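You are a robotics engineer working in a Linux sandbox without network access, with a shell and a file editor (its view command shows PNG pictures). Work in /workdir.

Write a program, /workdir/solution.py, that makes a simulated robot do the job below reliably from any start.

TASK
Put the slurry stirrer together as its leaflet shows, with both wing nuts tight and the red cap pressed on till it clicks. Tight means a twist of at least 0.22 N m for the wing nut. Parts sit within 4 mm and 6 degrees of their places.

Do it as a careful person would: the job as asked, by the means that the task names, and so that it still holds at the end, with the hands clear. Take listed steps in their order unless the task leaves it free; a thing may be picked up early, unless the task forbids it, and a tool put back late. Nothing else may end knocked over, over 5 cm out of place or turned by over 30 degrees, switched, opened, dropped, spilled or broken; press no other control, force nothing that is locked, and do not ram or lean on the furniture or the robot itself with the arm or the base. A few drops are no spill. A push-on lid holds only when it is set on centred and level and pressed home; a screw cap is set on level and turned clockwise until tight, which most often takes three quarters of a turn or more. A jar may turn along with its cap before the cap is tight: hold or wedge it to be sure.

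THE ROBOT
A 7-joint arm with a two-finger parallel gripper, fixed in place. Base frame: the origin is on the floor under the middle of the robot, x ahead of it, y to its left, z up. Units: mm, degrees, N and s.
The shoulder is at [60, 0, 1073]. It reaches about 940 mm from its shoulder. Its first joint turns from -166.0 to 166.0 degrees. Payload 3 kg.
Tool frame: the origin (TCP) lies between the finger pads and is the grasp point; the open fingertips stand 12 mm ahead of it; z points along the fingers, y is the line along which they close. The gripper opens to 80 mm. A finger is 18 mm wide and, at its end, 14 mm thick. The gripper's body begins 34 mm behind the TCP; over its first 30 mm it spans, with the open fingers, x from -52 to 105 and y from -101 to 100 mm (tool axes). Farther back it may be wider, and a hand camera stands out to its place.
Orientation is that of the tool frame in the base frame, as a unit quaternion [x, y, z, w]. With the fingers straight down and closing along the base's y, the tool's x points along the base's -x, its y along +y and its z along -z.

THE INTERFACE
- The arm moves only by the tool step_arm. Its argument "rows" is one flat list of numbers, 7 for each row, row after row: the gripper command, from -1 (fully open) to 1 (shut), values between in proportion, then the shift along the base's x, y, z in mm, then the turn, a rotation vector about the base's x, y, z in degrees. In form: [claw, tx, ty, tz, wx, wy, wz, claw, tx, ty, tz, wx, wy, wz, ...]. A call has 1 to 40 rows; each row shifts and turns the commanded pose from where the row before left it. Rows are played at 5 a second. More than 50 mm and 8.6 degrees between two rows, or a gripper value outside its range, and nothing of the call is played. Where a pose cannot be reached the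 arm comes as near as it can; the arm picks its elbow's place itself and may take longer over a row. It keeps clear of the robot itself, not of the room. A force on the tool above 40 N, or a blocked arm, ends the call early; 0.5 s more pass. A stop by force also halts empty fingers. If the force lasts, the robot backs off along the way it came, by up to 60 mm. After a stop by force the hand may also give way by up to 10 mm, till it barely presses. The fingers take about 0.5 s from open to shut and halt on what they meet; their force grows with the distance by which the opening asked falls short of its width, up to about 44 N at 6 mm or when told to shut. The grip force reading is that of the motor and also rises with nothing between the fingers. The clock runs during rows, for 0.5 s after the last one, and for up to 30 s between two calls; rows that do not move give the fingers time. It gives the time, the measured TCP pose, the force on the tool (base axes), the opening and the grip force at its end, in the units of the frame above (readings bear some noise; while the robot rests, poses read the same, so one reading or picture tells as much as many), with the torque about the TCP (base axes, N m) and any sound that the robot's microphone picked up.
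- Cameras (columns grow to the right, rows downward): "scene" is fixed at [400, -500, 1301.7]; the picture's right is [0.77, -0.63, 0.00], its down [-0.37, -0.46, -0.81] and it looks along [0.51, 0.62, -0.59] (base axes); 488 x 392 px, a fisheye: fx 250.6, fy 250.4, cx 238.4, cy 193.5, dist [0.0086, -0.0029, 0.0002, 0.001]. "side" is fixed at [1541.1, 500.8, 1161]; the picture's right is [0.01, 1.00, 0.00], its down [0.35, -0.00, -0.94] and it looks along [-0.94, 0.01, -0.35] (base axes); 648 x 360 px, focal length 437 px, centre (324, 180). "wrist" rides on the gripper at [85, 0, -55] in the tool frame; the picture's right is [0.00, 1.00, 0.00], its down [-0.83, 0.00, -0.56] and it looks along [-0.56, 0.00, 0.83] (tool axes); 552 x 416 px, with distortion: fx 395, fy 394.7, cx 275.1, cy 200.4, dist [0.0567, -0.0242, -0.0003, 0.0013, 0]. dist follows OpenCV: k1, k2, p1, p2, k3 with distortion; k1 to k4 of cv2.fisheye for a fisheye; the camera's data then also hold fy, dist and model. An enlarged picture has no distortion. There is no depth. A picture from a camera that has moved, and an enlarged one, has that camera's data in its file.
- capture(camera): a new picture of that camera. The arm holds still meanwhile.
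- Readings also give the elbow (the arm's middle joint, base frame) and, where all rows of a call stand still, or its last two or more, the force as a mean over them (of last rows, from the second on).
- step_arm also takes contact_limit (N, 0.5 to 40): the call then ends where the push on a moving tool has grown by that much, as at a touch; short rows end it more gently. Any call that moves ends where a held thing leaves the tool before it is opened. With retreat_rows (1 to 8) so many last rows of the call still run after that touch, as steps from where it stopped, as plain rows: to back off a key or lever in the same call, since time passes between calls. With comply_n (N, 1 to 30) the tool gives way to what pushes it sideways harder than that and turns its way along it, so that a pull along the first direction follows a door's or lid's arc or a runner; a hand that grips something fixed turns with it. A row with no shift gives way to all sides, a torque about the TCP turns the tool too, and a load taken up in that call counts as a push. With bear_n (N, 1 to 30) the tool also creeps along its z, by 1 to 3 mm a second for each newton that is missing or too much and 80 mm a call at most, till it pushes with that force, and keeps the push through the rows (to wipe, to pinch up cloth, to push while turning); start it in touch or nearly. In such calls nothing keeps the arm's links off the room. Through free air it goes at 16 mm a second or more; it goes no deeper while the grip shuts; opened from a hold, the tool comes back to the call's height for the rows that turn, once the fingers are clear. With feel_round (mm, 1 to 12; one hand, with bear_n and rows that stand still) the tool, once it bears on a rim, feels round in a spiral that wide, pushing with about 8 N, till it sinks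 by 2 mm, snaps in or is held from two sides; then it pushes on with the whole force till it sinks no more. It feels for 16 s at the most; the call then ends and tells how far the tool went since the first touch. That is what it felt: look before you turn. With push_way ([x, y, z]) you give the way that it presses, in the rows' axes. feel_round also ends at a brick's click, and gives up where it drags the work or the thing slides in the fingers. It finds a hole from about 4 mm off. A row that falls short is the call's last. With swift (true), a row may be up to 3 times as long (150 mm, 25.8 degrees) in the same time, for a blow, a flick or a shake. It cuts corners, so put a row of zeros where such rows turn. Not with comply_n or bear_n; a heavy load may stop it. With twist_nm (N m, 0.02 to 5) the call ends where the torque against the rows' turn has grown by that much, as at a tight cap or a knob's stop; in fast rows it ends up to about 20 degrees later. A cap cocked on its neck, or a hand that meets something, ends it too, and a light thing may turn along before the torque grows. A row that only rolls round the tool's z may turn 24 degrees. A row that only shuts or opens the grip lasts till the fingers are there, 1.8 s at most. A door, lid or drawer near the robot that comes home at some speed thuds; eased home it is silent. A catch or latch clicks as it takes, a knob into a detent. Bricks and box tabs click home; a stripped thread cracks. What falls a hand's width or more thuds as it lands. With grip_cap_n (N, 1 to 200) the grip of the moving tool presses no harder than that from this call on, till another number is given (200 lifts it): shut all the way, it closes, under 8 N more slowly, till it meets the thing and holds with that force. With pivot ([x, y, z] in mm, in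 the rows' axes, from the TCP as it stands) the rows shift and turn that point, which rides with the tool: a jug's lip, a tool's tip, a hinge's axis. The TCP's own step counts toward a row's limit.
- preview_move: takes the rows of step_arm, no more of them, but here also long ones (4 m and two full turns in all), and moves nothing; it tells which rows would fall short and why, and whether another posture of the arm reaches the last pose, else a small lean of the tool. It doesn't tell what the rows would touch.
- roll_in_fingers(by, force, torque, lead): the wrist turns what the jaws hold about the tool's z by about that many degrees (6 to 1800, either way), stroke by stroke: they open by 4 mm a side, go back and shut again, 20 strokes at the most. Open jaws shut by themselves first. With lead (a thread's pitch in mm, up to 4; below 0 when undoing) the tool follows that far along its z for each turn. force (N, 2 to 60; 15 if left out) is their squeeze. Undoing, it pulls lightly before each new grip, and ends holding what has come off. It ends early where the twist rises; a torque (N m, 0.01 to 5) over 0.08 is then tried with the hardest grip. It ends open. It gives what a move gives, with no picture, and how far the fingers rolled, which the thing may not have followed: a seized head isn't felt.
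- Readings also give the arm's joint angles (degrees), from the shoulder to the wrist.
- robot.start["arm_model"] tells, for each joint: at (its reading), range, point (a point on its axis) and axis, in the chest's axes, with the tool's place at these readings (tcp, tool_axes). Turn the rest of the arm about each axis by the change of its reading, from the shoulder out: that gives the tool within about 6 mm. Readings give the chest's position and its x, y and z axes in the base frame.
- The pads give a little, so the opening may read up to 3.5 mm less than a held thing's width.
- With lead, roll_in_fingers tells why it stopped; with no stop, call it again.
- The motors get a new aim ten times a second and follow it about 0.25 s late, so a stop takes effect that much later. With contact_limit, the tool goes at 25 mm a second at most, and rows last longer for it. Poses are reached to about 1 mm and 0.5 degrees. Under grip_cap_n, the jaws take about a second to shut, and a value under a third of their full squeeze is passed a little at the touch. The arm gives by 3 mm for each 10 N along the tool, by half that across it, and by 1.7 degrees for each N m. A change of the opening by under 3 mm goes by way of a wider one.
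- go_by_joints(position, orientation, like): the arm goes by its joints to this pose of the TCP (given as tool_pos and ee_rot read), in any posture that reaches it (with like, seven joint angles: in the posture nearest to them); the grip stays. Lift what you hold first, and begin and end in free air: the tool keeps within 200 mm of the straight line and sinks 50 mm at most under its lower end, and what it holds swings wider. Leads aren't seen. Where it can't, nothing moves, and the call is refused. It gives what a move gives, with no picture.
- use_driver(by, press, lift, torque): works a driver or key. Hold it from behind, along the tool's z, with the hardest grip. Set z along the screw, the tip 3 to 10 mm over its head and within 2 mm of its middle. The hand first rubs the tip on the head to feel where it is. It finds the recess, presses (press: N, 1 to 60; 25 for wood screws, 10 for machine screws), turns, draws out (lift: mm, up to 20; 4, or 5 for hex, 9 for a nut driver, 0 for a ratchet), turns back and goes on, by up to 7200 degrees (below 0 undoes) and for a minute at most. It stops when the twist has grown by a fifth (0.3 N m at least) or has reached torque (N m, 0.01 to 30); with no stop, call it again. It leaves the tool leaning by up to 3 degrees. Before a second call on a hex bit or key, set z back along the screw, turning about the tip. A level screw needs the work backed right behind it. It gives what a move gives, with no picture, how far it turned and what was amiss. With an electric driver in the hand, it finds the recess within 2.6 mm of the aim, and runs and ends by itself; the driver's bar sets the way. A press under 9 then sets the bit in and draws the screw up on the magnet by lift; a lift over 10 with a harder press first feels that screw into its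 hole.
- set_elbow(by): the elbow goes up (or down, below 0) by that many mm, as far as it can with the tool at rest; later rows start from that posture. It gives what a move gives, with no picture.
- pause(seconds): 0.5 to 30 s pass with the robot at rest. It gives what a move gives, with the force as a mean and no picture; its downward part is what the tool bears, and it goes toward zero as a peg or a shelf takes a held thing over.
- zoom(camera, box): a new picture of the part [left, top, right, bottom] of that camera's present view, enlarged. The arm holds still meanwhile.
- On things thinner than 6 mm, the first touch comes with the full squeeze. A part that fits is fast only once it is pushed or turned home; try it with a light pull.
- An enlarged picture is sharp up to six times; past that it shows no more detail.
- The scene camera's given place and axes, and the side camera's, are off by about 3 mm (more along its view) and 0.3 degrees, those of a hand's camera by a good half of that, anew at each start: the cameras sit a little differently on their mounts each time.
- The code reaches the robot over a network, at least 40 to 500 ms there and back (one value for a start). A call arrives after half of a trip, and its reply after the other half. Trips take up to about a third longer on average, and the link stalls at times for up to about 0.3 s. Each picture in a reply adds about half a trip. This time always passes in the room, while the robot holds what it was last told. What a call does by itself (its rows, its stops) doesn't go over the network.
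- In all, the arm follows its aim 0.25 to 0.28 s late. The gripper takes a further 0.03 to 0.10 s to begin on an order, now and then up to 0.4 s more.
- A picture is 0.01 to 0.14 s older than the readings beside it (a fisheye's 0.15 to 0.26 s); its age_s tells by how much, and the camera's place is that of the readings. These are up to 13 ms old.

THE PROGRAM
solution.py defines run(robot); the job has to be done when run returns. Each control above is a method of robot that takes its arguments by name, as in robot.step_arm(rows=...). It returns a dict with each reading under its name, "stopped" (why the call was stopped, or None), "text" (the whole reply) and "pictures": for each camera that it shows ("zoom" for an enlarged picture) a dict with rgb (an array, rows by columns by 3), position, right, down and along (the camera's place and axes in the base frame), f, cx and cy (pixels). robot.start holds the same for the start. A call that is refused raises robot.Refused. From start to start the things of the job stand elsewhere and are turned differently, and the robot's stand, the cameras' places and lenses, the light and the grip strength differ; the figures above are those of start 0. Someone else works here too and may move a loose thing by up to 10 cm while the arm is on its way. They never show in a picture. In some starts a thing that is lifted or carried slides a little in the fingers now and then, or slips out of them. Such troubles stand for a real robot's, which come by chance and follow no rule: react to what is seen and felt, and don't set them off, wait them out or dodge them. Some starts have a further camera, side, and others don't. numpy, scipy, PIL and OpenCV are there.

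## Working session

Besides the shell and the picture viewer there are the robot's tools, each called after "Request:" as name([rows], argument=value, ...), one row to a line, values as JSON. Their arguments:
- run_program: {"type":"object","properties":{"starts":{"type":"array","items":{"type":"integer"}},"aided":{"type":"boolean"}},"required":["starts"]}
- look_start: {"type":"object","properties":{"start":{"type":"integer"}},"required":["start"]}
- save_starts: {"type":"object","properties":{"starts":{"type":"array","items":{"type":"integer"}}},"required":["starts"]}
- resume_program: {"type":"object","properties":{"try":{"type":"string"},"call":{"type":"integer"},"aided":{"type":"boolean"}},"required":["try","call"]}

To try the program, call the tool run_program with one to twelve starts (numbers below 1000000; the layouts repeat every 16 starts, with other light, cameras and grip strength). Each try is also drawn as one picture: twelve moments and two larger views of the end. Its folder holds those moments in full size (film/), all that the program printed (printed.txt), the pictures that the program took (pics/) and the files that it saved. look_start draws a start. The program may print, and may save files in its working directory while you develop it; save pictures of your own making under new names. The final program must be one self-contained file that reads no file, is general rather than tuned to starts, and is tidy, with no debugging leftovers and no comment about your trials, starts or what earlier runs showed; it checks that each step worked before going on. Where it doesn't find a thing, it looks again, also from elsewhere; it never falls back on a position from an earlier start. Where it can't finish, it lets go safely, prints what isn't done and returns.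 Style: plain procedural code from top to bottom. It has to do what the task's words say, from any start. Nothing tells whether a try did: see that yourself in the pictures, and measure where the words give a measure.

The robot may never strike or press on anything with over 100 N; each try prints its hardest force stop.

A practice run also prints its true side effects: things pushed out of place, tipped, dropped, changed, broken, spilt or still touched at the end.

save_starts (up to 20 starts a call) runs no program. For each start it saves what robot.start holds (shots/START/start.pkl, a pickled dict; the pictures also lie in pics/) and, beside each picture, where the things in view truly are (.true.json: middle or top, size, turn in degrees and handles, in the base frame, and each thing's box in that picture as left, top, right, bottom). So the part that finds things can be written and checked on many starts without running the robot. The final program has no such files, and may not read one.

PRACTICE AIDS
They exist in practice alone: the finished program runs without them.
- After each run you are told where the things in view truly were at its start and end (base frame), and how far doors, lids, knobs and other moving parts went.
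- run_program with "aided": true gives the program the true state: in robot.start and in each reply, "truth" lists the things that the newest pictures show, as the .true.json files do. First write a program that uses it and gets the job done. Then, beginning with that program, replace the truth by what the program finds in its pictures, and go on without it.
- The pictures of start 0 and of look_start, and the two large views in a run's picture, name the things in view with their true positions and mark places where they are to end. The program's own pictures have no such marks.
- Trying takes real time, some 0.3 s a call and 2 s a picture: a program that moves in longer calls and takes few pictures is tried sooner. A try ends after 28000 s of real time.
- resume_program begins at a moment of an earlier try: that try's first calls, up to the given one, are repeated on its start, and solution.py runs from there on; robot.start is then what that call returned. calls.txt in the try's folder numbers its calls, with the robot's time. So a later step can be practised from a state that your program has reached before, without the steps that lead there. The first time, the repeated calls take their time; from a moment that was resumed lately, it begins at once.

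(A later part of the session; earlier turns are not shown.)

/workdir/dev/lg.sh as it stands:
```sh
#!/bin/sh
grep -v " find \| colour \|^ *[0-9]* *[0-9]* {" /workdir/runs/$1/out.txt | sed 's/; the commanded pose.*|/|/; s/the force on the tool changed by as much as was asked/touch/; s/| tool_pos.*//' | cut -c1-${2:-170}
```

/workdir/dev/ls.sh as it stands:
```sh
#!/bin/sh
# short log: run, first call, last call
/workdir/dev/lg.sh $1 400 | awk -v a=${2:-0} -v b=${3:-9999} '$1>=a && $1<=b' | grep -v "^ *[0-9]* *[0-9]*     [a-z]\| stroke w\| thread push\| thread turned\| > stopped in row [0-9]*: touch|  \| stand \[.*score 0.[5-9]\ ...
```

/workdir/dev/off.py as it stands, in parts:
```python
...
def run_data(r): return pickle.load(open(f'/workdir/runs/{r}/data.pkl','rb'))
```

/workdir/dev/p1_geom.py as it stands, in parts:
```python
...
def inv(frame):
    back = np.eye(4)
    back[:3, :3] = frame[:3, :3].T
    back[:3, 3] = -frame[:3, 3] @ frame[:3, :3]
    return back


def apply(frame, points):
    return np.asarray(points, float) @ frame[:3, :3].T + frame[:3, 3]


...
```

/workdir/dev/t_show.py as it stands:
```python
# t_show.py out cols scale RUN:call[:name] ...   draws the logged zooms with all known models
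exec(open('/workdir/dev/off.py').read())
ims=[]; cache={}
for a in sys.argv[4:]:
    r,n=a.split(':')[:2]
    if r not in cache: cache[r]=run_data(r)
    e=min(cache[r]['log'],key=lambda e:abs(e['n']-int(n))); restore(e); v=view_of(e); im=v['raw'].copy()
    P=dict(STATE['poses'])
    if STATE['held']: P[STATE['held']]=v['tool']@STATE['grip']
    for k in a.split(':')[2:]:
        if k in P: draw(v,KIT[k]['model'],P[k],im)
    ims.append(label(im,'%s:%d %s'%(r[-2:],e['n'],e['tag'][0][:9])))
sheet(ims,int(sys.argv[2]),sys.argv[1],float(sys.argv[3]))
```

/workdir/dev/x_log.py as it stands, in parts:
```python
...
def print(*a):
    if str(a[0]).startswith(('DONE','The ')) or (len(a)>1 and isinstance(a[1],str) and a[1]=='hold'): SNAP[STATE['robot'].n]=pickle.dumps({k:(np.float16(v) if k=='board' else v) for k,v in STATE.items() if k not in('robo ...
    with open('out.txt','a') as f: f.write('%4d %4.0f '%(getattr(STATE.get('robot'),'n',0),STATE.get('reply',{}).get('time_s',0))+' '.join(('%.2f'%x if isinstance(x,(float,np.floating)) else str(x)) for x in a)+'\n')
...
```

```bash
cd /workdir; dev/ls.sh 026_start33 170 999 170
```

```text
 170 318 bowl inspected at [0.15 -2.08 11.4] tilt 0.08 yaw 15.36 score 0.55
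 170 318 DONE bowl
 171 318 paddle hold 12 [-0. -0. 94.] cost 9.59 doubt 0 pick [0. 0. -39.] place [0. 0. 45.] at [0. -2. 15.] tilt 0
 175 332 paddle before the grasp [0.41 -0.58 -0.77 -0.33 -0.32 -0.04] score 0.65
 176 336 paddle reached, off by [-0.17 1.12 -0.62 -0.03 -0.3 -0.03]
 177 337 paddle grasp width 11.30 of 12 force 40.90 [0.1, -0.8, 1.0]
 179 338 paddle in hand [-0.41 0.55 0.37 0.11 -0.14 0.18] score 0.60
 182 346 paddle in hand [0.73 0.04 -0.66 -0.04 0.4 -0.14] score 0.59
 188 356 paddle insert [0. 0.] short 1.27 off [-1.71 -0.15 1.27 0.23 0.06 -0.1] [0.5, 0.3, 1.1]
 198 368 paddle inspected at [-0.63 -1.3 15.78] tilt 0.17 yaw 179.99 score 0.65
 198 368 DONE paddle
 199 368 bar hold 38 [91. 0. 17.] cost 55.71 doubt 0 pick [-7. 1. 92.] place [-7. -0. 90.] at [0. -0. 97.] tilt 0
 204 387 bar before the grasp [19.16 23.2 9.42 -2.87 -0.07 -0.88] score 0.37
 204 387 The bar: it is no longer where it was.
 244 452 bar hold 38 [-38. -0. 18.] cost 48.27 doubt 0 pick [-23. 1. 92.] place [-23. 0. 90.] at [0. -0. 97.] tilt 0
 249 480 bar before the grasp [0.27 -0.4 0.5 -0.12 -0.25 -0.03] score 0.59
 254 489 bar reached, off by [-0.63 -1.86 -0.92 0.37 -0.3 -0.07]
 255 491 bar grasp width 37.20 of 38 force 40.40 [0.6, -1.0, -0.3]
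 257 492 bar in hand [0.49 0.28 -0.32 0.02 -0.11 -0.07] score 0.75
 260 496 bar in hand [0.27 -0.34 -0.05 1.41 0.66 0.69] score 0.76
 266 505 bar insert [0. 0.] short 0.49 off [0.74 -0.42 0.49 -0.29 0.09 -0.15] [-0.1, 0.3, 0.4]
 276 519 bar inspected at [-0.78 0.22 96.63] tilt 0.69 yaw 0.11 score 0.76
 276 519 DONE bar
 277 519 first nut hold 42 [-0. 0. 23.] cost 12.80 doubt 0 pick [0. 1. 163.] place [-0. 0. 150.] at [-102. -0. 118.] tilt 0
 282 539 first nut before the grasp [-0.1 0.09 0.09 -0.03 -0.34 0.29] score 0.54
 284 544 first nut reached, off by [-0.08 -0.98 0.58 0.3 0.03 0.19]
 285 546 first nut grasp width 41.00 of 42 force 41.50 [0.0, -1.3, -0.3]
 287 547 first nut in hand [-0.63 0.45 0.28 0.5 0.37 1.01] score 0.56
 290 552 first nut in hand [-0.16 0.09 0.13 -0.26 0.03 -0.32] score 0.61
 296 558 first nut insert [0. 0.] short 0.46 off [-0.64 0.21 0.46 0.31 0.24 -0.06] [0.5, 0.7, 1.5]
 311 580 first nut inspected at [-101.63 -0.67 118.08] tilt 0.15 yaw -29.69 score 0.59
 314 587 unwound [78.5, -23.2, -56.8, 136.8, -22.6, 58.5, 6.2] [18.7, -16.2, 0.4, 132.0, 0.1, 64.1, -10.9]
 317 598 first nut before the grasp [0.4 0.37 -0.03 -0. 0.27 0.49] score 0.61
 319 602 first nut reached, off by [-0.01 -0.13 -0.97 0.06 0.09 -0.29]
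 382 712 tighten [0.01 0.01 0.04 0.07 0.06 0.14 0.08 0.1 0.19 0.21 0.26 0.33 0.38 0.16 0.34 0.28 0.52] 16.50 [4.6, 3.3, -0.4]
 391 723 first nut inspected at [-101.77 -0.56 111.01] tilt 0.34 yaw 120.92 score 0.56
 391 723 DONE first nut
 392 723 second nut hold 42 [-2. 7. 12.] cost 327.25 doubt 12 pick [30. -2. 266.] place [-22. 21. 47.] at [-168. -146. 9.] tilt 90
 395 742 second nut before the grasp [-0.19 -0.02 -0.04 0.38 -1.25 -0.3] score 0.61
 402 757 second nut reached, off by [0.09 -0.24 54.68 0.24 -0.16 -0.21]
 402 757 The second nut: the hand met something on its way down.
 411 778 unwound [-49.0, -25.5, 72.9, 129.9, 28.1, 61.2, 37.6] [27.4, -10.1, 1.3, 126.1, 0.6, 63.9, 58.2]
 443 832 second nut hold 42 [-2. 6. 12.] cost 344.52 doubt 12 pick [25. -2. 265.] place [-18. 17. 47.] at [-169. -146. 9.] tilt 87
 447 861 second nut before the grasp [-0.34 -0.08 1.12 -1.87 -0.24 -0.71] score 0.60
 455 878 second nut reached, off by [-0.65 -0.15 51.65 0.1 0.52 0.23]
 455 878 The second nut: the hand met something on its way down.
 464 897 unwound [-46.3, -22.3, 71.6, 130.4, 24.7, 59.2, 40.7] [27.6, -9.9, 1.5, 125.7, 0.2, 64.0, 59.1]
 496 949 second nut hold 42 [-2. 6. 12.] cost 364.72 doubt 12 pick [15. -1. 266.] place [-11. 10. 48.] at [-169. -145. 9.] tilt 90
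 500 974 second nut before the grasp [-0.09 0.19 -0.29 1.48 -0.87 -0.12] score 0.56
 504 989 second nut reached, off by [-0.29 0.73 0.02 -0.29 0.3 -0.3]
 505 991 second nut grasp width 40.00 of 42 force 40.70 [-0.3, -0.3, 0.2]
 507 992 second nut in hand [12.11 13.02 0.95 0.26 -21.77 -1.05] score 0.11
 507 992 The second nut: it does not sit in the fingers as it should.
 511 1012 second nut set down; cost 109.94 lowest -1.14
 549 1068 second nut hold 42 [-2. 7. 20.] cost 92.79 doubt 0 pick [23. -20. 49.] place [-12. -48. 166.] at [-156. -155. 2.] tilt 10
 554 1098 second nut before the grasp [0.41 0.13 -0.26 -0.05 1.55 -0.01] score 0.61
 556 1103 second nut reached, off by [0.13 0.01 -0.38 0.34 0.38 0.09]
 557 1104 second nut grasp width 40.20 of 42 force 40.50 [-0.5, -0.1, 0.3]
 559 1105 second nut in hand [-0.2 0.6 -0.49 0.42 -0.05 -0.2] score 0.58
 560 1109 > stopped in row 7: the held thing left the tool| [-1.6, 1.2, 0.2] 0.10
 560 1109 The second nut: it slipped out of the fingers.
 564 1119 unwound [115.7, 21.6, -57.0, 141.2, 94.5, 2.3, -101.2] [46.9, -20.8, -2.2, 146.9, -16.1, 24.9, -14.5]
 600 1178 second nut hold 42 [-2. 6. 19.] cost 152.46 doubt 3 pick [-0. -0. -23.] place [-0. 0. 227.] at [-236. -117. 9.] tilt 90
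 605 1210 second nut before the grasp [0.22 -0.42 0.8 0.09 0.39 -0.24] score 0.43
 607 1216 second nut reached, off by [-0.03 -0.2 1.75 -0. -0.38 0.02]
 608 1217 > stopped in row 1: the force on the tool passed its limit at 40 N (the readings are from after the stop)| [0.2, 0.2, 0.2] 11.40
 608 1217 second nut grasp width 11.40 of 42 force 41.10 [0.2, 0.2, 0.2]
 609 1218 The second nut: it turned as the fingers closed.
 613 1235 second nut set down; cost 108.34 lowest -3.37
 621 1253 unwound [-55.7, -36.2, 76.8, 128.4, 38.6, 66.4, 30.2] [27.4, -9.7, 1.4, 125.7, -0.1, 63.7, 58.7]
 653 1304 second nut hold 42 [-2. 7. 20.] cost 100.96 doubt 0 pick [29. -10. 72.] place [-11. -49. 167.] at [-156. -156. 2.] tilt 10
 658 1333 second nut before the grasp [0.49 0.39 -0.92 -1.01 0.56 0.26] score 0.59
 660 1338 second nut reached, off by [-0.42 1.67 1.34 -0.12 -0.34 0.3]
 661 1340 second nut grasp width 39.90 of 42 force 41.70 [-0.2, 0.5, -0.9]
 662 1341 > stopped in row 2: the held thing left the tool| [-0.4, 0.3, 0.7] 0.10
 662 1341 The second nut: it slipped out of the fingers.
 700 1406 second nut hold 28.44 [0. 5. 9.] cost 291.29 doubt 12 pick [-3. -1. 105.] place [1. 2. -31.] at [-165. -149. 14.] tilt 116
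 705 1450 second nut before the grasp [-0.1 0.46 -0.25 -0.41 0.81 0.26] score 0.49
 707 1455 second nut reached, off by [0.17 -0.1 0.99 0.05 -0.19 0.13]
 708 1457 second nut grasp width 17.90 of 28.44 force 41.00 [0.1, 0.0, -0.6]
 709 1458 The second nut: it turned as the fingers closed.
 713 1473 second nut set down; cost 134.94 lowest 0.05
 748 1527 unwound [30.1, -22.5, -50.6, 115.7, -27.9, 79.8, -88.1] [-29.0, -13.2, -0.4, 117.0, -10.5, 74.1, -101.7]
 794 1605 unwound [3.1, 10.8, 65.6, 96.6, -31.9, 72.7, -104.0] [63.0, 4.7, 0.2, 97.6, -21.5, 68.9, -110.3]
 816 1640 The second nut: it is nowhere to be seen.
 831 1690 > None | : thud [-0.1, 0.3, -0.6] 79.70
 853 1716 second nut hold 42 [-0. -0. 21.] cost 13.72 doubt 0 pick [0. 0. -14.] place [-0. -0. 135.] at [102. -0. 118.] tilt 0
 858 1747 second nut before the grasp [0.44 -0.17 -0.65 0. -0.85 -0.09] score 0.52
 862 1754 second nut reached, off by [1.67 -1.29 -0.48 -0.11 0.13 0.14]
 863 1756 second nut grasp width 41.00 of 42 force 41.40 [-0.1, 0.9, 0.7]
 865 1758 second nut in hand [-0.15 -0.83 3.58 -0.11 0.15 0.08] score 0.55
 868 1766 second nut in hand [-0. -0.06 1.23 0.02 0.02 -0.37] score 0.58
 874 1773 second nut insert [0. 0.] short 0.46 off [-0.8 -0.04 0.46 -0.25 -0.51 0.01] [0.7, 0.9, -0.1]
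 889 1795 second nut inspected at [102.42 -0.25 117.54] tilt 0.57 yaw 134.06 score 0.52
 893 1806 second nut before the grasp [-0.32 0.18 0.34 -0.22 0.02 0.13] score 0.68
 896 1812 second nut reached, off by [-0.98 0.02 0.62 -0.09 -0.11 -0.25]
```

View /workdir/runs/026_start32/film.png

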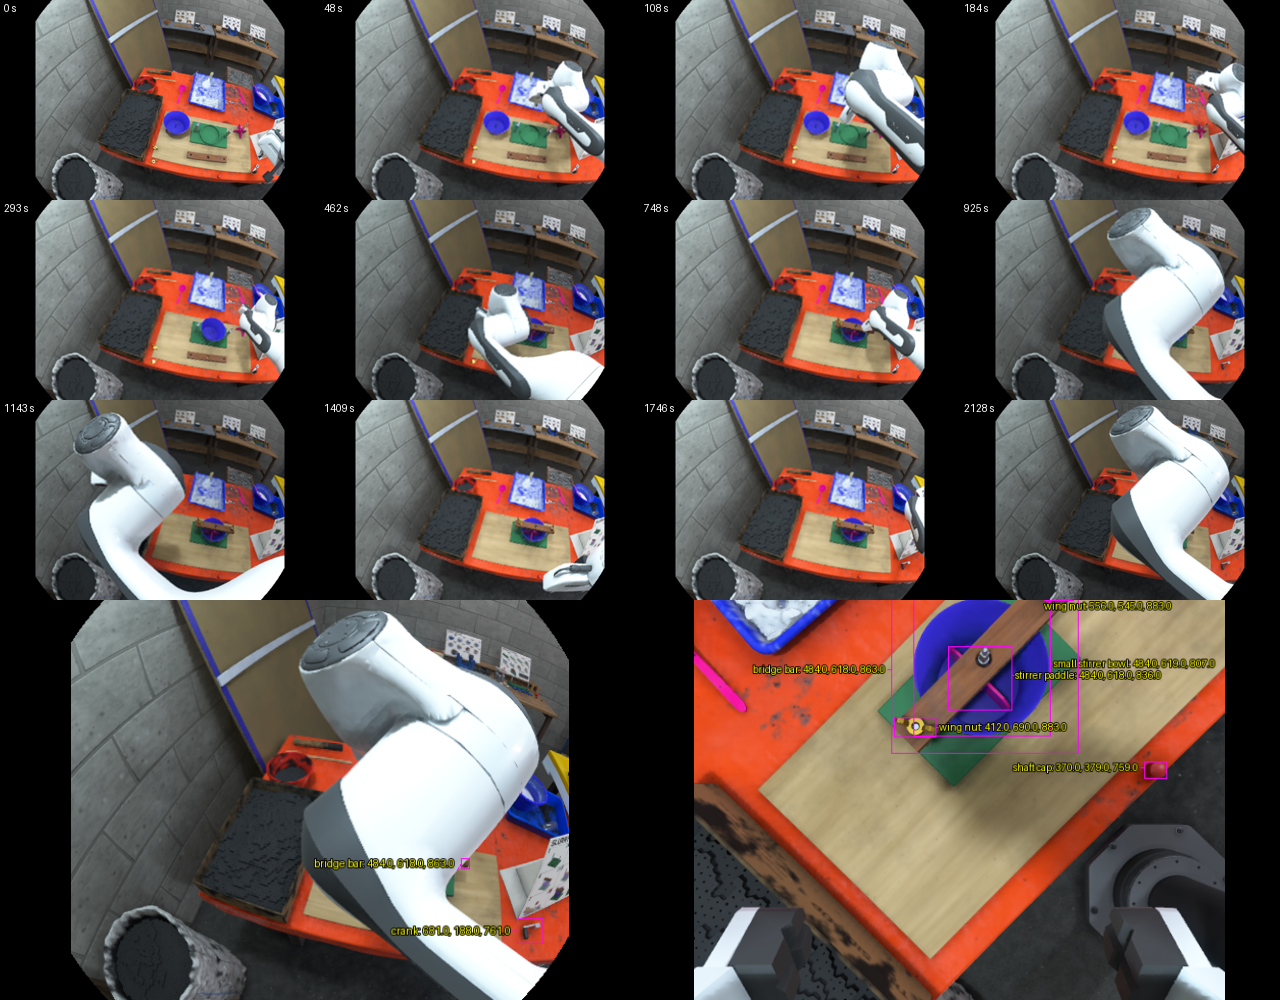

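```bash
cd /workdir; cat dev/off.py | head -60; cat dev/t_hold2.py; dev/lg.sh 026_start32 200 | awk '$1>=418 && $1<=600' | grep -v preview | head -40; grep " find \| colour " runs/026_start32/out.txt | awk '$1>=418' | cut -c1-100 | head -70
```

```text
"""Offline helpers: load(n) -> data with views."""
import pickle,sys,time,os
sys.path.insert(0,'/workdir')
for f in ('p1_geom','p2_kit','p3_fit','p4_arm','p5_find','p6_plan'):
    if os.path.exists(f'/workdir/dev/{f}.py'): exec(compile(open(f'/workdir/dev/{f}.py').read(),f,'exec'))
np.set_printoptions(suppress=True,precision=2,linewidth=200)
STATE.update(overrun=0,mount=MOUNT,held=None,poses={},clutter=np.zeros((0,3)),bias=np.zeros(6))
def view_of(e):
    p=dict(e['pic']); p['rgb']=cv2.imdecode(e['png'],1)
    c=shift(*p['position']); c[:3,:3]=Rotation.from_matrix(np.c_[p['right'],p['down'],p['along']]).as_matrix()
    v=make_view(p,c@inv(MOUNT),e['jaws']); v['raw']=p['rgb']; v['tag']=e['tag']; return v
def load(n): return pickle.load(open(f'/workdir/data/{n}.pkl','rb'))
def sheet(ims,cols,out,scale=1):
    ims=[cv2.resize(np.ascontiguousarray(i).astype(np.uint8),None,fx=scale,fy=scale,interpolation=cv2.INTER_AREA) for i in ims]
    h=max(i.shape[0] for i in ims); w=max(i.shape[1] for i in ims); rows=-(-len(ims)//cols)
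    M=np.zeros((rows*h,cols*w,3),np.uint8)
    for k,i in enumerate(ims):
        if i.ndim==2: i=np.dstack([i]*3)
        M[k//cols*h:k//cols*h+i.shape[0],k%cols*w:k%cols*w+i.shape[1]]=i
    cv2.imwrite('/workdir/v/'+out,M[...,::-1])
def draw(v,model,pose,im=None,col=(0,255,255)):
    im=v['raw'].copy() if im is None else im
    P=inv(camera_of(v))@pose; pts,_=visible_edges(model,P,v,4)
    for u in pixels(v,apply(P,pts)): cv2.circle(im,(int(round(u[0])),int(round(u[1]))),1,col,-1)
    return im
def label(im,t): cv2.putText(im,t,(4,30),0,1.0,(255,255,0),2); return im
def restore(e):
    STATE.update({k:(dict(v) if isinstance(v,dict) else v) for k,v in e['state'].items()})
def run_data(r): return pickle.load(open(f'/workdir/runs/{r}/data.pkl','rb'))
# t_hold2.py RUN call name rows doubt
exec(open('/workdir/dev/off.py').read())
d=run_data(sys.argv[1]); STATE.update(d['state']); e=min(d['log'],key=lambda e:abs(e['n']-int(sys.argv[2]))); restore(e); STATE['failed']=[]
name=sys.argv[3]; P=STATE['poses']; S=P['stand']; print((inv(S)@P[name]).round(2))
maps=obstacles(name,S[:3,0]*-float(sys.argv[5])); STATE['taken']=P[name]
real=burden
def burden(tool,width,maps): return 0
H=holds(name,maps); burden=real
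rows=[]
for cost,grip,width in H:
    t=P[name]@inv(grip); b=body(t); h=maps[2][cells(b)]; k=np.argmax(h-b[:,2]); f=apply(t,fingers(round(width+SPARE))['points'])
    pen=(h-b[:,2])[k]; fp=(maps[2][cells(f)]-f[:,2]).max()
    rows.append((max(pen,fp,STATE['floor']+3-b[:,2].min()),'c%.0f w%.0f'%(cost,width),inv(grip)[:3,3].round(),'att',attitude(t).round(),'roll %.0f pen %.0f at'%(roll(t),pen),apply(inv(t),b[k]).round(),apply(inv(S),b[k]).round(),'fing %.0f low %.0f strain %.2f'%(fp,b[:,2].min()-STATE['floor'],strain(t))))
for r in sorted(rows,key=lambda r:r[0])[:int(sys.argv[4])]: print('%.0f'%r[0],*r[1:])
C=apply(inv(S),STATE['clutter']); im=np.zeros((500,900,3),np.uint8)
for q in C[np.argsort(C[:,2])]:
    cv2.circle(im,(int(450+q[0]),int(200-q[1])),1,tuple(int(c) for c in cv2.applyColorMap(np.uint8([[np.clip(q[2]*1.7,0,255)]]),cv2.COLORMAP_JET)[0,0]),-1)
for k,p in P.items():
    for q in apply(inv(S)@p,KIT[k]['model']['points'][::7]): cv2.circle(im,(int(450+q[0]),int(200-q[1])),0,(255,255,255),-1)
cv2.line(im,(450-345,0),(450-345,500),(255,0,255),1)
cv2.imwrite(f'/workdir/v/cl.png',im)
 418  903    > stopped in row 8: the held thing left the tool|  [-1.3, 2.2, 0.3] 0.00
 418  903 The crank: it slipped out of the fingers.
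 427  916 stand [ 0.21  0.01 -0.01 -0.   -0.    0.  ] score 0.65
 427  916     bowl [ 0.05  0.08  0.01  0.05 -0.   -0.28] score 0.60
 427  916     paddle [ 0.09  0.03 -0.03 -0.11 -0.06 -0.05] score 0.58
 427  916     bar [ 0.02 -0.02  0.14 -0.01 -0.01  0.  ] score 0.79
 427  916     first nut [-0.04  0.2  -0.09  0.    0.04  0.04] score 0.58
 427  916     second nut [ 0.21  0.06 -0.12  0.13 -0.11  0.12] score 0.60
 427  916 crank inspected at [ -0.26   0.61 116.72] tilt 2.12 yaw 2.90 score 0.08
 511 1098 The crank: it is nowhere to be seen.
 519 1126 stand [-0.2  -0.08 -0.01  0.   -0.    0.  ] score 0.66
 519 1126     bowl [-0.04 -0.07 -0.   -0.06  0.03  0.16] score 0.59
 519 1126     paddle [-0.03 -0.01  0.07  0.06 -0.03  0.04] score 0.59
 519 1126     bar [-0.   -0.02 -0.06 -0.01  0.06  0.03] score 0.80
 519 1126     first nut [ 0.03 -0.12 -0.01  0.09 -0.    0.03] score 0.57
 519 1126     second nut [-0.02  0.08 -0.09  0.14 -0.04 -0.02] score 0.60
 519 1126 crank inspected at [ -0.65   0.26 116.89] tilt 1.98 yaw 4.09 score 0.08
 593 1278 unwound [-33.3, -7.5, 52.8, 112.3, 5.1, 50.4, -177.0] [23.9, -4.4, -1.9, 112.2, -3.6, 50.6, -171.1]
 599 1299 The crank: there is no room to take hold of it.
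 451  959 find crank [582.97 887.26 768.94] False
 453  967 find crank [ 75.8  642.63 768.94] False
 455  972 find crank [190.28 502.51 768.94] False
 457  976 find crank [ 22.44 670.12 768.94] False
 457  976 find crank [602.97 851.48 768.94] False
 479 1017 crank score 0.28 colour 0.62
 479 1017 find crank [689.96 277.74 768.94] False
 479 1017 find crank [1129.82  789.43  768.94] False
 479 1017 find crank [583.38 892.81 768.94] False
 479 1017 find crank [692.91 763.97 768.94] False
 483 1033 crank score 0.23 colour 0.93
 483 1033 find crank [749.02 390.65 768.94] False
 505 1076 crank score 0.12 colour 0.94
 505 1076 find crank [755.92 409.55 768.94] False
 505 1076 find crank [ 741.12 1185.44  768.94] False
 505 1076 find crank [865.7  714.39 768.94] False
 507 1084 crank score 0.27 colour 0.52
 507 1084 find crank [952.6  -70.39 768.94] False
 511 1098 crank score 0.17 colour 0.94
 511 1098 find crank [842.86 363.19 768.94] False
 543 1166 find crank [585.05 885.81 768.93] False
 545 1173 find crank [ 71.23 643.51 768.93] False
 547 1181 find crank [922.6  -58.79 768.93] False
 547 1181 find crank [596.25 848.35 768.93] False
 547 1181 find crank [796.21 640.69 768.93] False
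 569 1224 crank score 0.34 colour 0.70
 569 1224 find crank [691.2  280.51 768.93] False
 569 1224 find crank [1129.72  778.4   768.93] False
 569 1224 find crank [692.95 763.25 768.93] False
 569 1224 find crank [584.31 895.04 768.93] False
 573 1239 crank score 0.22 colour 0.89
 573 1239 find crank [749.   389.99 768.93] False
 597 1291 crank score 0.14 colour 0.91
 597 1291 find crank [752.29 412.39 768.93] False
 597 1291 find crank [ 737.34 1187.66  768.93] False
 597 1291 find crank [865.26 715.09 768.93] False
 599 1299 crank score 0.36 colour 1.00
 599 1299 find crank [835.41 365.83 768.93] True
 631 1370 find crank [587.38 879.66 768.92] False
 633 1376 find crank [ 71.73 643.67 768.92] False
 635 1385 find crank [921.52 -54.94 768.92] False
 637 1392 find crank [190.49 500.17 768.92] False
 637 1392 find crank [795.19 640.57 768.92] False
 659 1432 crank score 0.34 colour 0.70
 659 1432 find crank [689.32 281.07 768.92] False
 659 1432 find crank [1125.    783.61  768.92] False
 659 1432 find crank [692.87 763.49 768.92] False
 659 1432 find crank [582.81 894.52 768.92] False
 663 1444 crank score 0.21 colour 0.94
 663 1444 find crank [748.59 390.6  768.92] False
 685 1486 crank score 0.16 colour 0.85
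 685 1486 find crank [756.53 407.51 768.92] False
 685 1486 find crank [ 745.27 1186.47  768.92] False
 689 1502 crank score 0.17 colour 0.92
 689 1502 find crank [841.56 363.32 768.92] False
 691 1510 crank score 0.32 colour 0.84
 691 1510 find crank [952.27 -74.14 768.92] False
 691 1510 find crank [871.41 716.84 768.92] False
 723 1581 find crank [585.97 883.63 768.91] False
 725 1588 find crank [ 69.22 643.05 768.91] False
 725 1588 find crank [598.12 848.01 768.91] False
 725 1588 find crank [796.13 642.04 768.91] False
 729 1599 find crank [188.01 502.29 768.91] False
 751 1643 crank score 0.35 colour 0.67
 751 1643 find crank [689.08 273.1  768.91] False
 751 1643 find crank [1128.86  783.46  768.91] False
 751 1643 find crank [692.27 764.07 768.91] False
 751 1643 find crank [582.63 894.44 768.91] False
 755 1659 crank score 0.22 colour 0.94
 755 1659 find crank [748.38 390.04 768.91] False
```

```bash
cd /workdir; python3 - <<'E'
exec(open('/workdir/dev/off.py').read())
d=run_data('026_start32')
for e in d['log']:
    if e['n']>=410:
        t=[x for x in e['truth'] or [] if x['name']=='crank']
        if t and e['tag'][0] in('examine','check_grip','last_look'): print(e['n'],e['tag'][:2],t[0]['centre'],t[0].get('size'),t[0].get('turn_deg',t[0].get('turn')))
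E
python3 dev/t_show.py a.png 3 0.7 026_start32:417:crank 026_start32:477 026_start32:479 026_start32:599 026_start32:934 026_start32:936
```

```text
413 ('last_look', 'reach_for') [593.0, 237.0, 773.0] [76.0, 22.0, 46.0] None
417 ('check_grip', 'take') [593.0, 239.0, 803.0] [76.0, 22.0, 46.0] None
453 ('examine', 'find') [681.0, 188.0, 761.0] [76.0, 22.0, 46.0] None
455 ('examine', 'find') [681.0, 188.0, 761.0] [76.0, 22.0, 46.0] None
457 ('examine', 'find') [681.0, 188.0, 761.0] [76.0, 22.0, 46.0] None
477 ('examine', 'find') [681.0, 188.0, 761.0] [76.0, 22.0, 46.0] None
479 ('examine', 'find') [681.0, 188.0, 761.0] [76.0, 22.0, 46.0] None
481 ('examine', 'find') [681.0, 188.0, 761.0] [76.0, 22.0, 46.0] None
483 ('examine', 'find') [681.0, 188.0, 761.0] [76.0, 22.0, 46.0] None
503 ('examine', 'find') [681.0, 188.0, 761.0] [76.0, 22.0, 46.0] None
505 ('examine', 'find') [681.0, 188.0, 761.0] [76.0, 22.0, 46.0] None
507 ('examine', 'find') [681.0, 188.0, 761.0] [76.0, 22.0, 46.0] None
509 ('examine', 'find') [681.0, 188.0, 761.0] [76.0, 22.0, 46.0] None
511 ('examine', 'find') [681.0, 188.0, 761.0] [76.0, 22.0, 46.0] None
545 ('examine', 'find') [681.0, 188.0, 761.0] [76.0, 22.0, 46.0] None
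547 ('examine', 'find') [681.0, 188.0, 761.0] [76.0, 22.0, 46.0] None
567 ('examine', 'find') [681.0, 188.0, 761.0] [76.0, 22.0, 46.0] None
569 ('examine', 'find') [681.0, 188.0, 761.0] [76.0, 22.0, 46.0] None
571 ('examine', 'find') [681.0, 188.0, 761.0] [76.0, 22.0, 46.0] None
573 ('examine', 'find') [681.0, 188.0, 761.0] [76.0, 22.0, 46.0] None
595 ('examine', 'find') [681.0, 188.0, 761.0] [76.0, 22.0, 46.0] None
597 ('examine', 'find') [681.0, 188.0, 761.0] [76.0, 22.0, 46.0] None
599 ('examine', 'find') [681.0, 188.0, 761.0] [76.0, 22.0, 46.0] None
633 ('examine', 'find') [681.0, 188.0, 761.0] [76.0, 22.0, 46.0] None
635 ('examine', 'find') [681.0, 188.0, 761.0] [76.0, 22.0, 46.0] None
637 ('examine', 'find') [681.0, 188.0, 761.0] [76.0, 22.0, 46.0] None
657 ('examine', 'find') [681.0, 188.0, 761.0] [76.0, 22.0, 46.0] None
659 ('examine', 'find') [681.0, 188.0, 761.0] [76.0, 22.0, 46.0] None
661 ('examine', 'find') [681.0, 188.0, 761.0] [76.0, 22.0, 46.0] None
663 ('examine', 'find') [681.0, 188.0, 761.0] [76.0, 22.0, 46.0] None
683 ('examine', 'find') [681.0, 188.0, 761.0] [76.0, 22.0, 46.0] None
685 ('examine', 'find') [681.0, 188.0, 761.0] [76.0, 22.0, 46.0] None
687 ('examine', 'find') [681.0, 188.0, 761.0] [76.0, 22.0, 46.0] None
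689 ('examine', 'find') [681.0, 188.0, 761.0] [76.0, 22.0, 46.0] None
691 ('examine', 'find') [681.0, 188.0, 761.0] [76.0, 22.0, 46.0] None
725 ('examine', 'find') [681.0, 188.0, 761.0] [76.0, 22.0, 46.0] None
729 ('examine', 'find') [681.0, 188.0, 761.0] [76.0, 22.0, 46.0] None
749 ('examine', 'find') [681.0, 188.0, 761.0] [76.0, 22.0, 46.0] None
751 ('examine', 'find') [681.0, 188.0, 761.0] [76.0, 22.0, 46.0] None
753 ('examine', 'find') [681.0, 188.0, 761.0] [76.0, 22.0, 46.0] None
755 ('examine', 'find') [681.0, 188.0, 761.0] [76.0, 22.0, 46.0] None
775 ('examine', 'find') [681.0, 188.0, 761.0] [76.0, 22.0, 46.0] None
777 ('examine', 'find') [681.0, 188.0, 761.0] [76.0, 22.0, 46.0] None
779 ('examine', 'find') [681.0, 188.0, 761.0] [76.0, 22.0, 46.0] None
781 ('examine', 'find') [681.0, 188.0, 761.0] [76.0, 22.0, 46.0] None
783 ('examine', 'find') [681.0, 188.0, 761.0] [76.0, 22.0, 46.0] None
819 ('examine', 'find') [681.0, 188.0, 761.0] [76.0, 22.0, 46.0] None
821 ('examine', 'find') [681.0, 188.0, 761.0] [76.0, 22.0, 46.0] None
825 ('examine', 'find') [681.0, 188.0, 761.0] [76.0, 22.0, 46.0] None
845 ('examine', 'find') [681.0, 188.0, 761.0] [76.0, 22.0, 46.0] None
847 ('examine', 'find') [681.0, 188.0, 761.0] [76.0, 22.0, 46.0] None
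849 ('examine', 'find') [681.0, 188.0, 761.0] [76.0, 22.0, 46.0] None
851 ('examine', 'find') [681.0, 188.0, 761.0] [76.0, 22.0, 46.0] None
871 ('examine', 'find') [681.0, 188.0, 761.0] [76.0, 22.0, 46.0] None
873 ('examine', 'find') [681.0, 188.0, 761.0] [76.0, 22.0, 46.0] None
875 ('examine', 'find') [681.0, 188.0, 761.0] [76.0, 22.0, 46.0] None
877 ('examine', 'find') [681.0, 188.0, 761.0] [76.0, 22.0, 46.0] None
911 ('examine', 'find') [681.0, 188.0, 761.0] [76.0, 22.0, 46.0] None
913 ('examine', 'find') [681.0, 188.0, 761.0] [76.0, 22.0, 46.0] None
933 ('examine', 'find') [681.0, 188.0, 761.0] [76.0, 22.0, 46.0] None
935 ('examine', 'find') [681.0, 188.0, 761.0] [76.0, 22.0, 46.0] None
```

View /workdir/v/a.png

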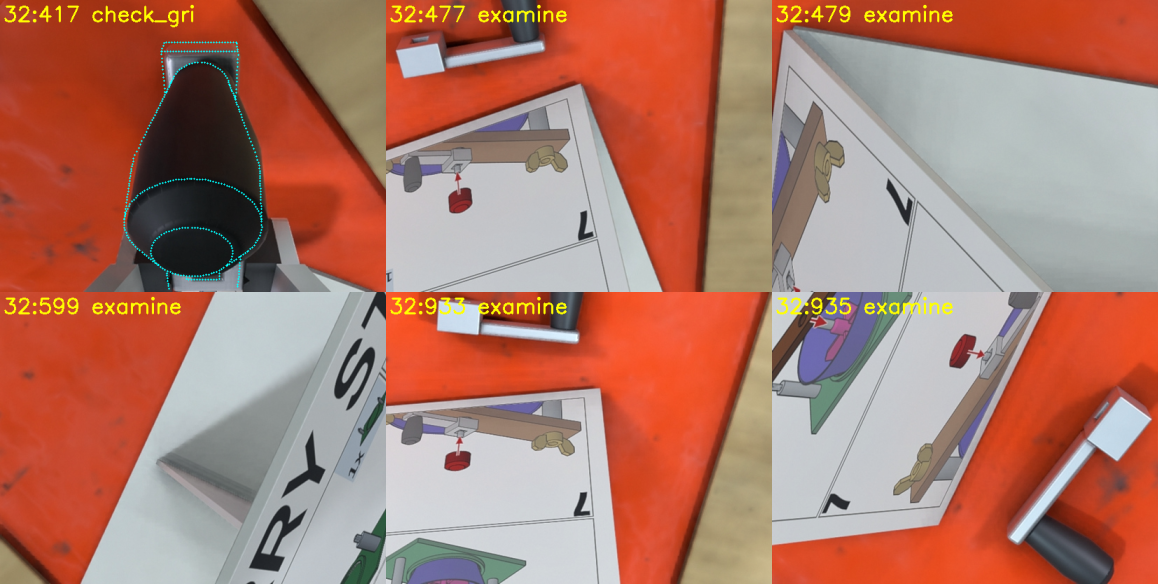

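```bash
cd /workdir; dev/lg.sh 026_start33 230 | awk '($1>=392 && $1<=402) || ($1>=443 && $1<=455) || ($1>=496 && $1<=511)|| ($1>=600 && $1<=613)' | head -50; python3 dev/t_show.py a.png 4 0.55 "026_start33:395:second nut" "026_start33:500:second nut" "026_start33:507:second nut" "026_start33:554:second nut" "026_start33:559:second nut" "026_start33:605:second nut" "026_start33:658:second nut" "026_start33:705:second nut" ; python3 - <<'E'
exec(open('/workdir/dev/off.py').read())
d=run_data('026_start33')
last=None
S=d['state']['poses']['stand']
for e in d['log']:
    if e['n']>=390:
        t=[x for x in e['truth'] or [] if x['name']=='wing nut']
        for x in t:
            c=apply(inv(S),x['centre']).round()
            if abs(c[0]+102)+abs(c[1])>8 and (last is None or np.abs(c-last).max()>1): print(e['n'],c); last=c
for j in d['joints']:
    if 393<=j[0]<=403 or 497<=j[0]<=505: print(j[:5])
E
```

```text
 392  723 second nut hold 42 [-2.  7. 12.] cost 327.25 doubt 12 pick [ 30.  -2. 266.] place [-22.  21.  47.] at [-168. -146.    9.] tilt 90
 395  742 second nut before the grasp [-0.19 -0.02 -0.04  0.38 -1.25 -0.3 ] score 0.61
 402  757    > stopped in row 2: touch|  [-0.2, -1.0, 0.9] 55.90
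 402  757 second nut reached, off by [ 0.09 -0.24 54.68  0.24 -0.16 -0.21]
 402  757 The second nut: the hand met something on its way down.
 443  832 second nut hold 42 [-2.  6. 12.] cost 344.52 doubt 12 pick [ 25.  -2. 265.] place [-18.  17.  47.] at [-169. -146.    9.] tilt 87
 447  861 second nut before the grasp [-0.34 -0.08  1.12 -1.87 -0.24 -0.71] score 0.60
 455  878    > stopped in row 4: touch|  [-0.7, -0.5, 0.5] 55.80
 455  878 second nut reached, off by [-0.65 -0.15 51.65  0.1   0.52  0.23]
 455  878 The second nut: the hand met something on its way down.
 496  949 second nut hold 42 [-2.  6. 12.] cost 364.72 doubt 12 pick [ 15.  -1. 266.] place [-11.  10.  48.] at [-169. -145.    9.] tilt 90
 500  974 second nut before the grasp [-0.09  0.19 -0.29  1.48 -0.87 -0.12] score 0.56
 504  989 second nut reached, off by [-0.29  0.73  0.02 -0.29  0.3  -0.3 ]
 505  991 second nut grasp width 40.00 of 42 force 40.70 [-0.3, -0.3, 0.2]
 507  992 second nut in hand [ 12.11  13.02   0.95   0.26 -21.77  -1.05] score 0.11
 507  992 The second nut: it does not sit in the fingers as it should.
 511 1012    > stopped in row 10: touch|  [0.6, 0.3, -0.1] 40.00
 511 1012 second nut set down; cost 109.94 lowest -1.14
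 600 1178 second nut hold 42 [-2.  6. 19.] cost 152.46 doubt 3 pick [ -0.  -0. -23.] place [ -0.   0. 227.] at [-236. -117.    9.] tilt 90
 605 1210 second nut before the grasp [ 0.22 -0.42  0.8   0.09  0.39 -0.24] score 0.43
 607 1216 second nut reached, off by [-0.03 -0.2   1.75 -0.   -0.38  0.02]
 608 1217    > stopped in row 1: the force on the tool passed its limit at 40 N (the readings are from after the stop)|  [0.2, 0.2, 0.2] 11.40
 608 1217 second nut grasp width 11.40 of 42 force 41.10 [0.2, 0.2, 0.2]
 609 1218 The second nut: it turned as the fingers closed.
 613 1235    > stopped in row 11: touch|  [0.2, -0.4, -0.4] 11.10
 613 1235 second nut set down; cost 108.34 lowest -3.37
390 [-329. -110.    0.]
507 [-328. -112.   33.]
516 [-159. -155.    9.]
559 [-160. -155.   39.]
567 [-177. -118.    9.]
618 [-220. -110.    9.]
667 [-254.  -41.    8.]
718 [ -23. -100.  270.]
721 [ 84. -67. 272.]
724 [-76. -54. 419.]
726 [-24. -68. 422.]
728 [ -91. -109.  419.]
730 [-433. -103.  421.]
732 [-382. -119.  422.]
734 [-447. -155.  418.]
736 [  87. -104.  423.]
738 [ 140. -116.  425.]
740 [  72. -156.  423.]
742 [526. -81. 399.]
744 [ 512. -134.  399.]
746 [477. -67. 422.]
750 [100. -50. 319.]
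752 [124.   3. 323.]
754 [-178. -129.  323.]
756 [-162.  -74.  319.]
758 [-112.  -91.  321.]
760 [283. -80. 398.]
762 [230. -81. 400.]
764 [ 283. -128.  377.]
766 [  35. -357.  403.]
768 [  90. -360.  400.]
770 [  36. -407.  376.]
772 [-217.  -82.  400.]
774 [-160.  -82.  399.]
776 [-216. -131.  376.]
778 [ 291. -125.  321.]
780 [315. -58. 323.]
782 [ 33. 214. 324.]
784 [171. -27. 320.]
786 [275. -73. 322.]
788 [-369. -124.  421.]
790 [-313. -126.  419.]
792 [-369. -179.  434.]
796 [-39. 234. 420.]
798 [ 16. 233. 421.]
800 [-37. 181. 430.]
802 [ 393. -118.  420.]
804 [ 432. -156.  420.]
806 [ 357. -156.  430.]
808 [-259.   64.  322.]
810 [-311.   57.  323.]
812 [-313.   -3.  324.]
814 [ 105. -109.  321.]
816 [  20. -107.  319.]
820 [ -18. -101.  273.]
823 [ 78. -64. 272.]
826 [-78. -55. 420.]
828 [-26. -70. 421.]
830 [ -88. -111.  420.]
832 [-177. -102.   13.]
865 [-176. -103.   40.]
868 [102.   2. 155.]
885 [102.  -1. 131.]
(393, 733.5, [432.6, 533.3, 1037.8], [56.3, 16.6, 6.5, 105.5, -42.3, 57.6, -79.4], [147.0, 143.5, 1352.2])
(394, 742.0, [427.2, 533.4, 886.3], [57.1, 29.7, 4.6, 108.1, -51.8, 46.9, -66.1], [177.5, 194.1, 1306.5])
(396, 743.5, [427.2, 533.5, 886.4], [57.1, 29.6, 4.6, 108.1, -51.8, 46.9, -66.1], [177.5, 194.1, 1306.5])
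(397, 748.7, [467.4, 522.7, 885.2], [-0.9, 44.0, 49.7, 116.8, -38.7, 13.6, -195.7], [321.1, 56.4, 1262.8])
(398, 752.8, [467.7, 523.4, 822.2], [3.6, 51.4, 43.2, 113.0, -49.0, 9.6, -189.5], [340.7, 73.2, 1221.7])
(399, 753.9, [467.4, 523.2, 820.8], [4.2, 51.2, 42.5, 113.1, -49.5, 8.7, -189.0], [340.2, 75.4, 1223.0])
(400, 755.0, [465.2, 523.5, 820.6], [4.4, 50.9, 42.6, 113.2, -49.3, 9.7, -188.8], [340.0, 76.2, 1224.7])
(401, 756.2, [467.2, 523.3, 820.8], [4.5, 51.0, 42.2, 113.1, -49.6, 8.7, -188.4], [341.1, 75.9, 1220.9])
(402, 757.3, [466.6, 523.2, 820.8], [4.4, 51.0, 42.2, 113.2, -49.7, 8.7, -188.3], [335.8, 75.4, 1224.8])
(403, 758.6, [467.4, 522.7, 820.8], [4.4, 51.0, 42.2, 113.2, -49.7, 8.8, -188.4], [343.1, 77.3, 1222.7])
(497, 962.3, [446.2, 554.9, 1077.3], [56.0, 37.9, 12.6, 64.0, -34.7, 100.1, -52.4], [192.7, 223.0, 1275.3])
(498, 971.1, [447.5, 555.5, 915.7], [54.4, 44.9, 12.1, 75.4, -36.2, 84.0, -43.9], [207.3, 242.1, 1240.4])
(499, 973.5, [446.7, 556.6, 884.3], [54.6, 47.6, 11.8, 75.4, -36.7, 81.7, -42.6], [211.7, 242.1, 1226.4])
(501, 974.9, [446.7, 556.6, 884.4], [54.6, 47.5, 11.8, 75.4, -36.7, 81.7, -42.6], [211.7, 242.1, 1226.4])
(502, 981.2, [466.8, 523.5, 884.6], [4.7, 42.2, 49.1, 109.4, -38.8, 33.9, -192.2], [305.6, 85.6, 1272.7])
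(503, 985.4, [466.2, 523.7, 820.0], [9.1, 48.5, 42.8, 107.7, -43.9, 28.4, -189.7], [324.0, 100.0, 1237.1])
(504, 988.9, [466.3, 524.6, 764.9], [13.4, 54.2, 37.6, 104.3, -47.5, 25.4, -187.2], [334.3, 118.4, 1204.8])
(505, 990.6, [466.5, 524.4, 764.9], [13.4, 54.2, 37.6, 104.3, -47.5, 25.4, -187.2], [334.3, 118.4, 1204.8])
```

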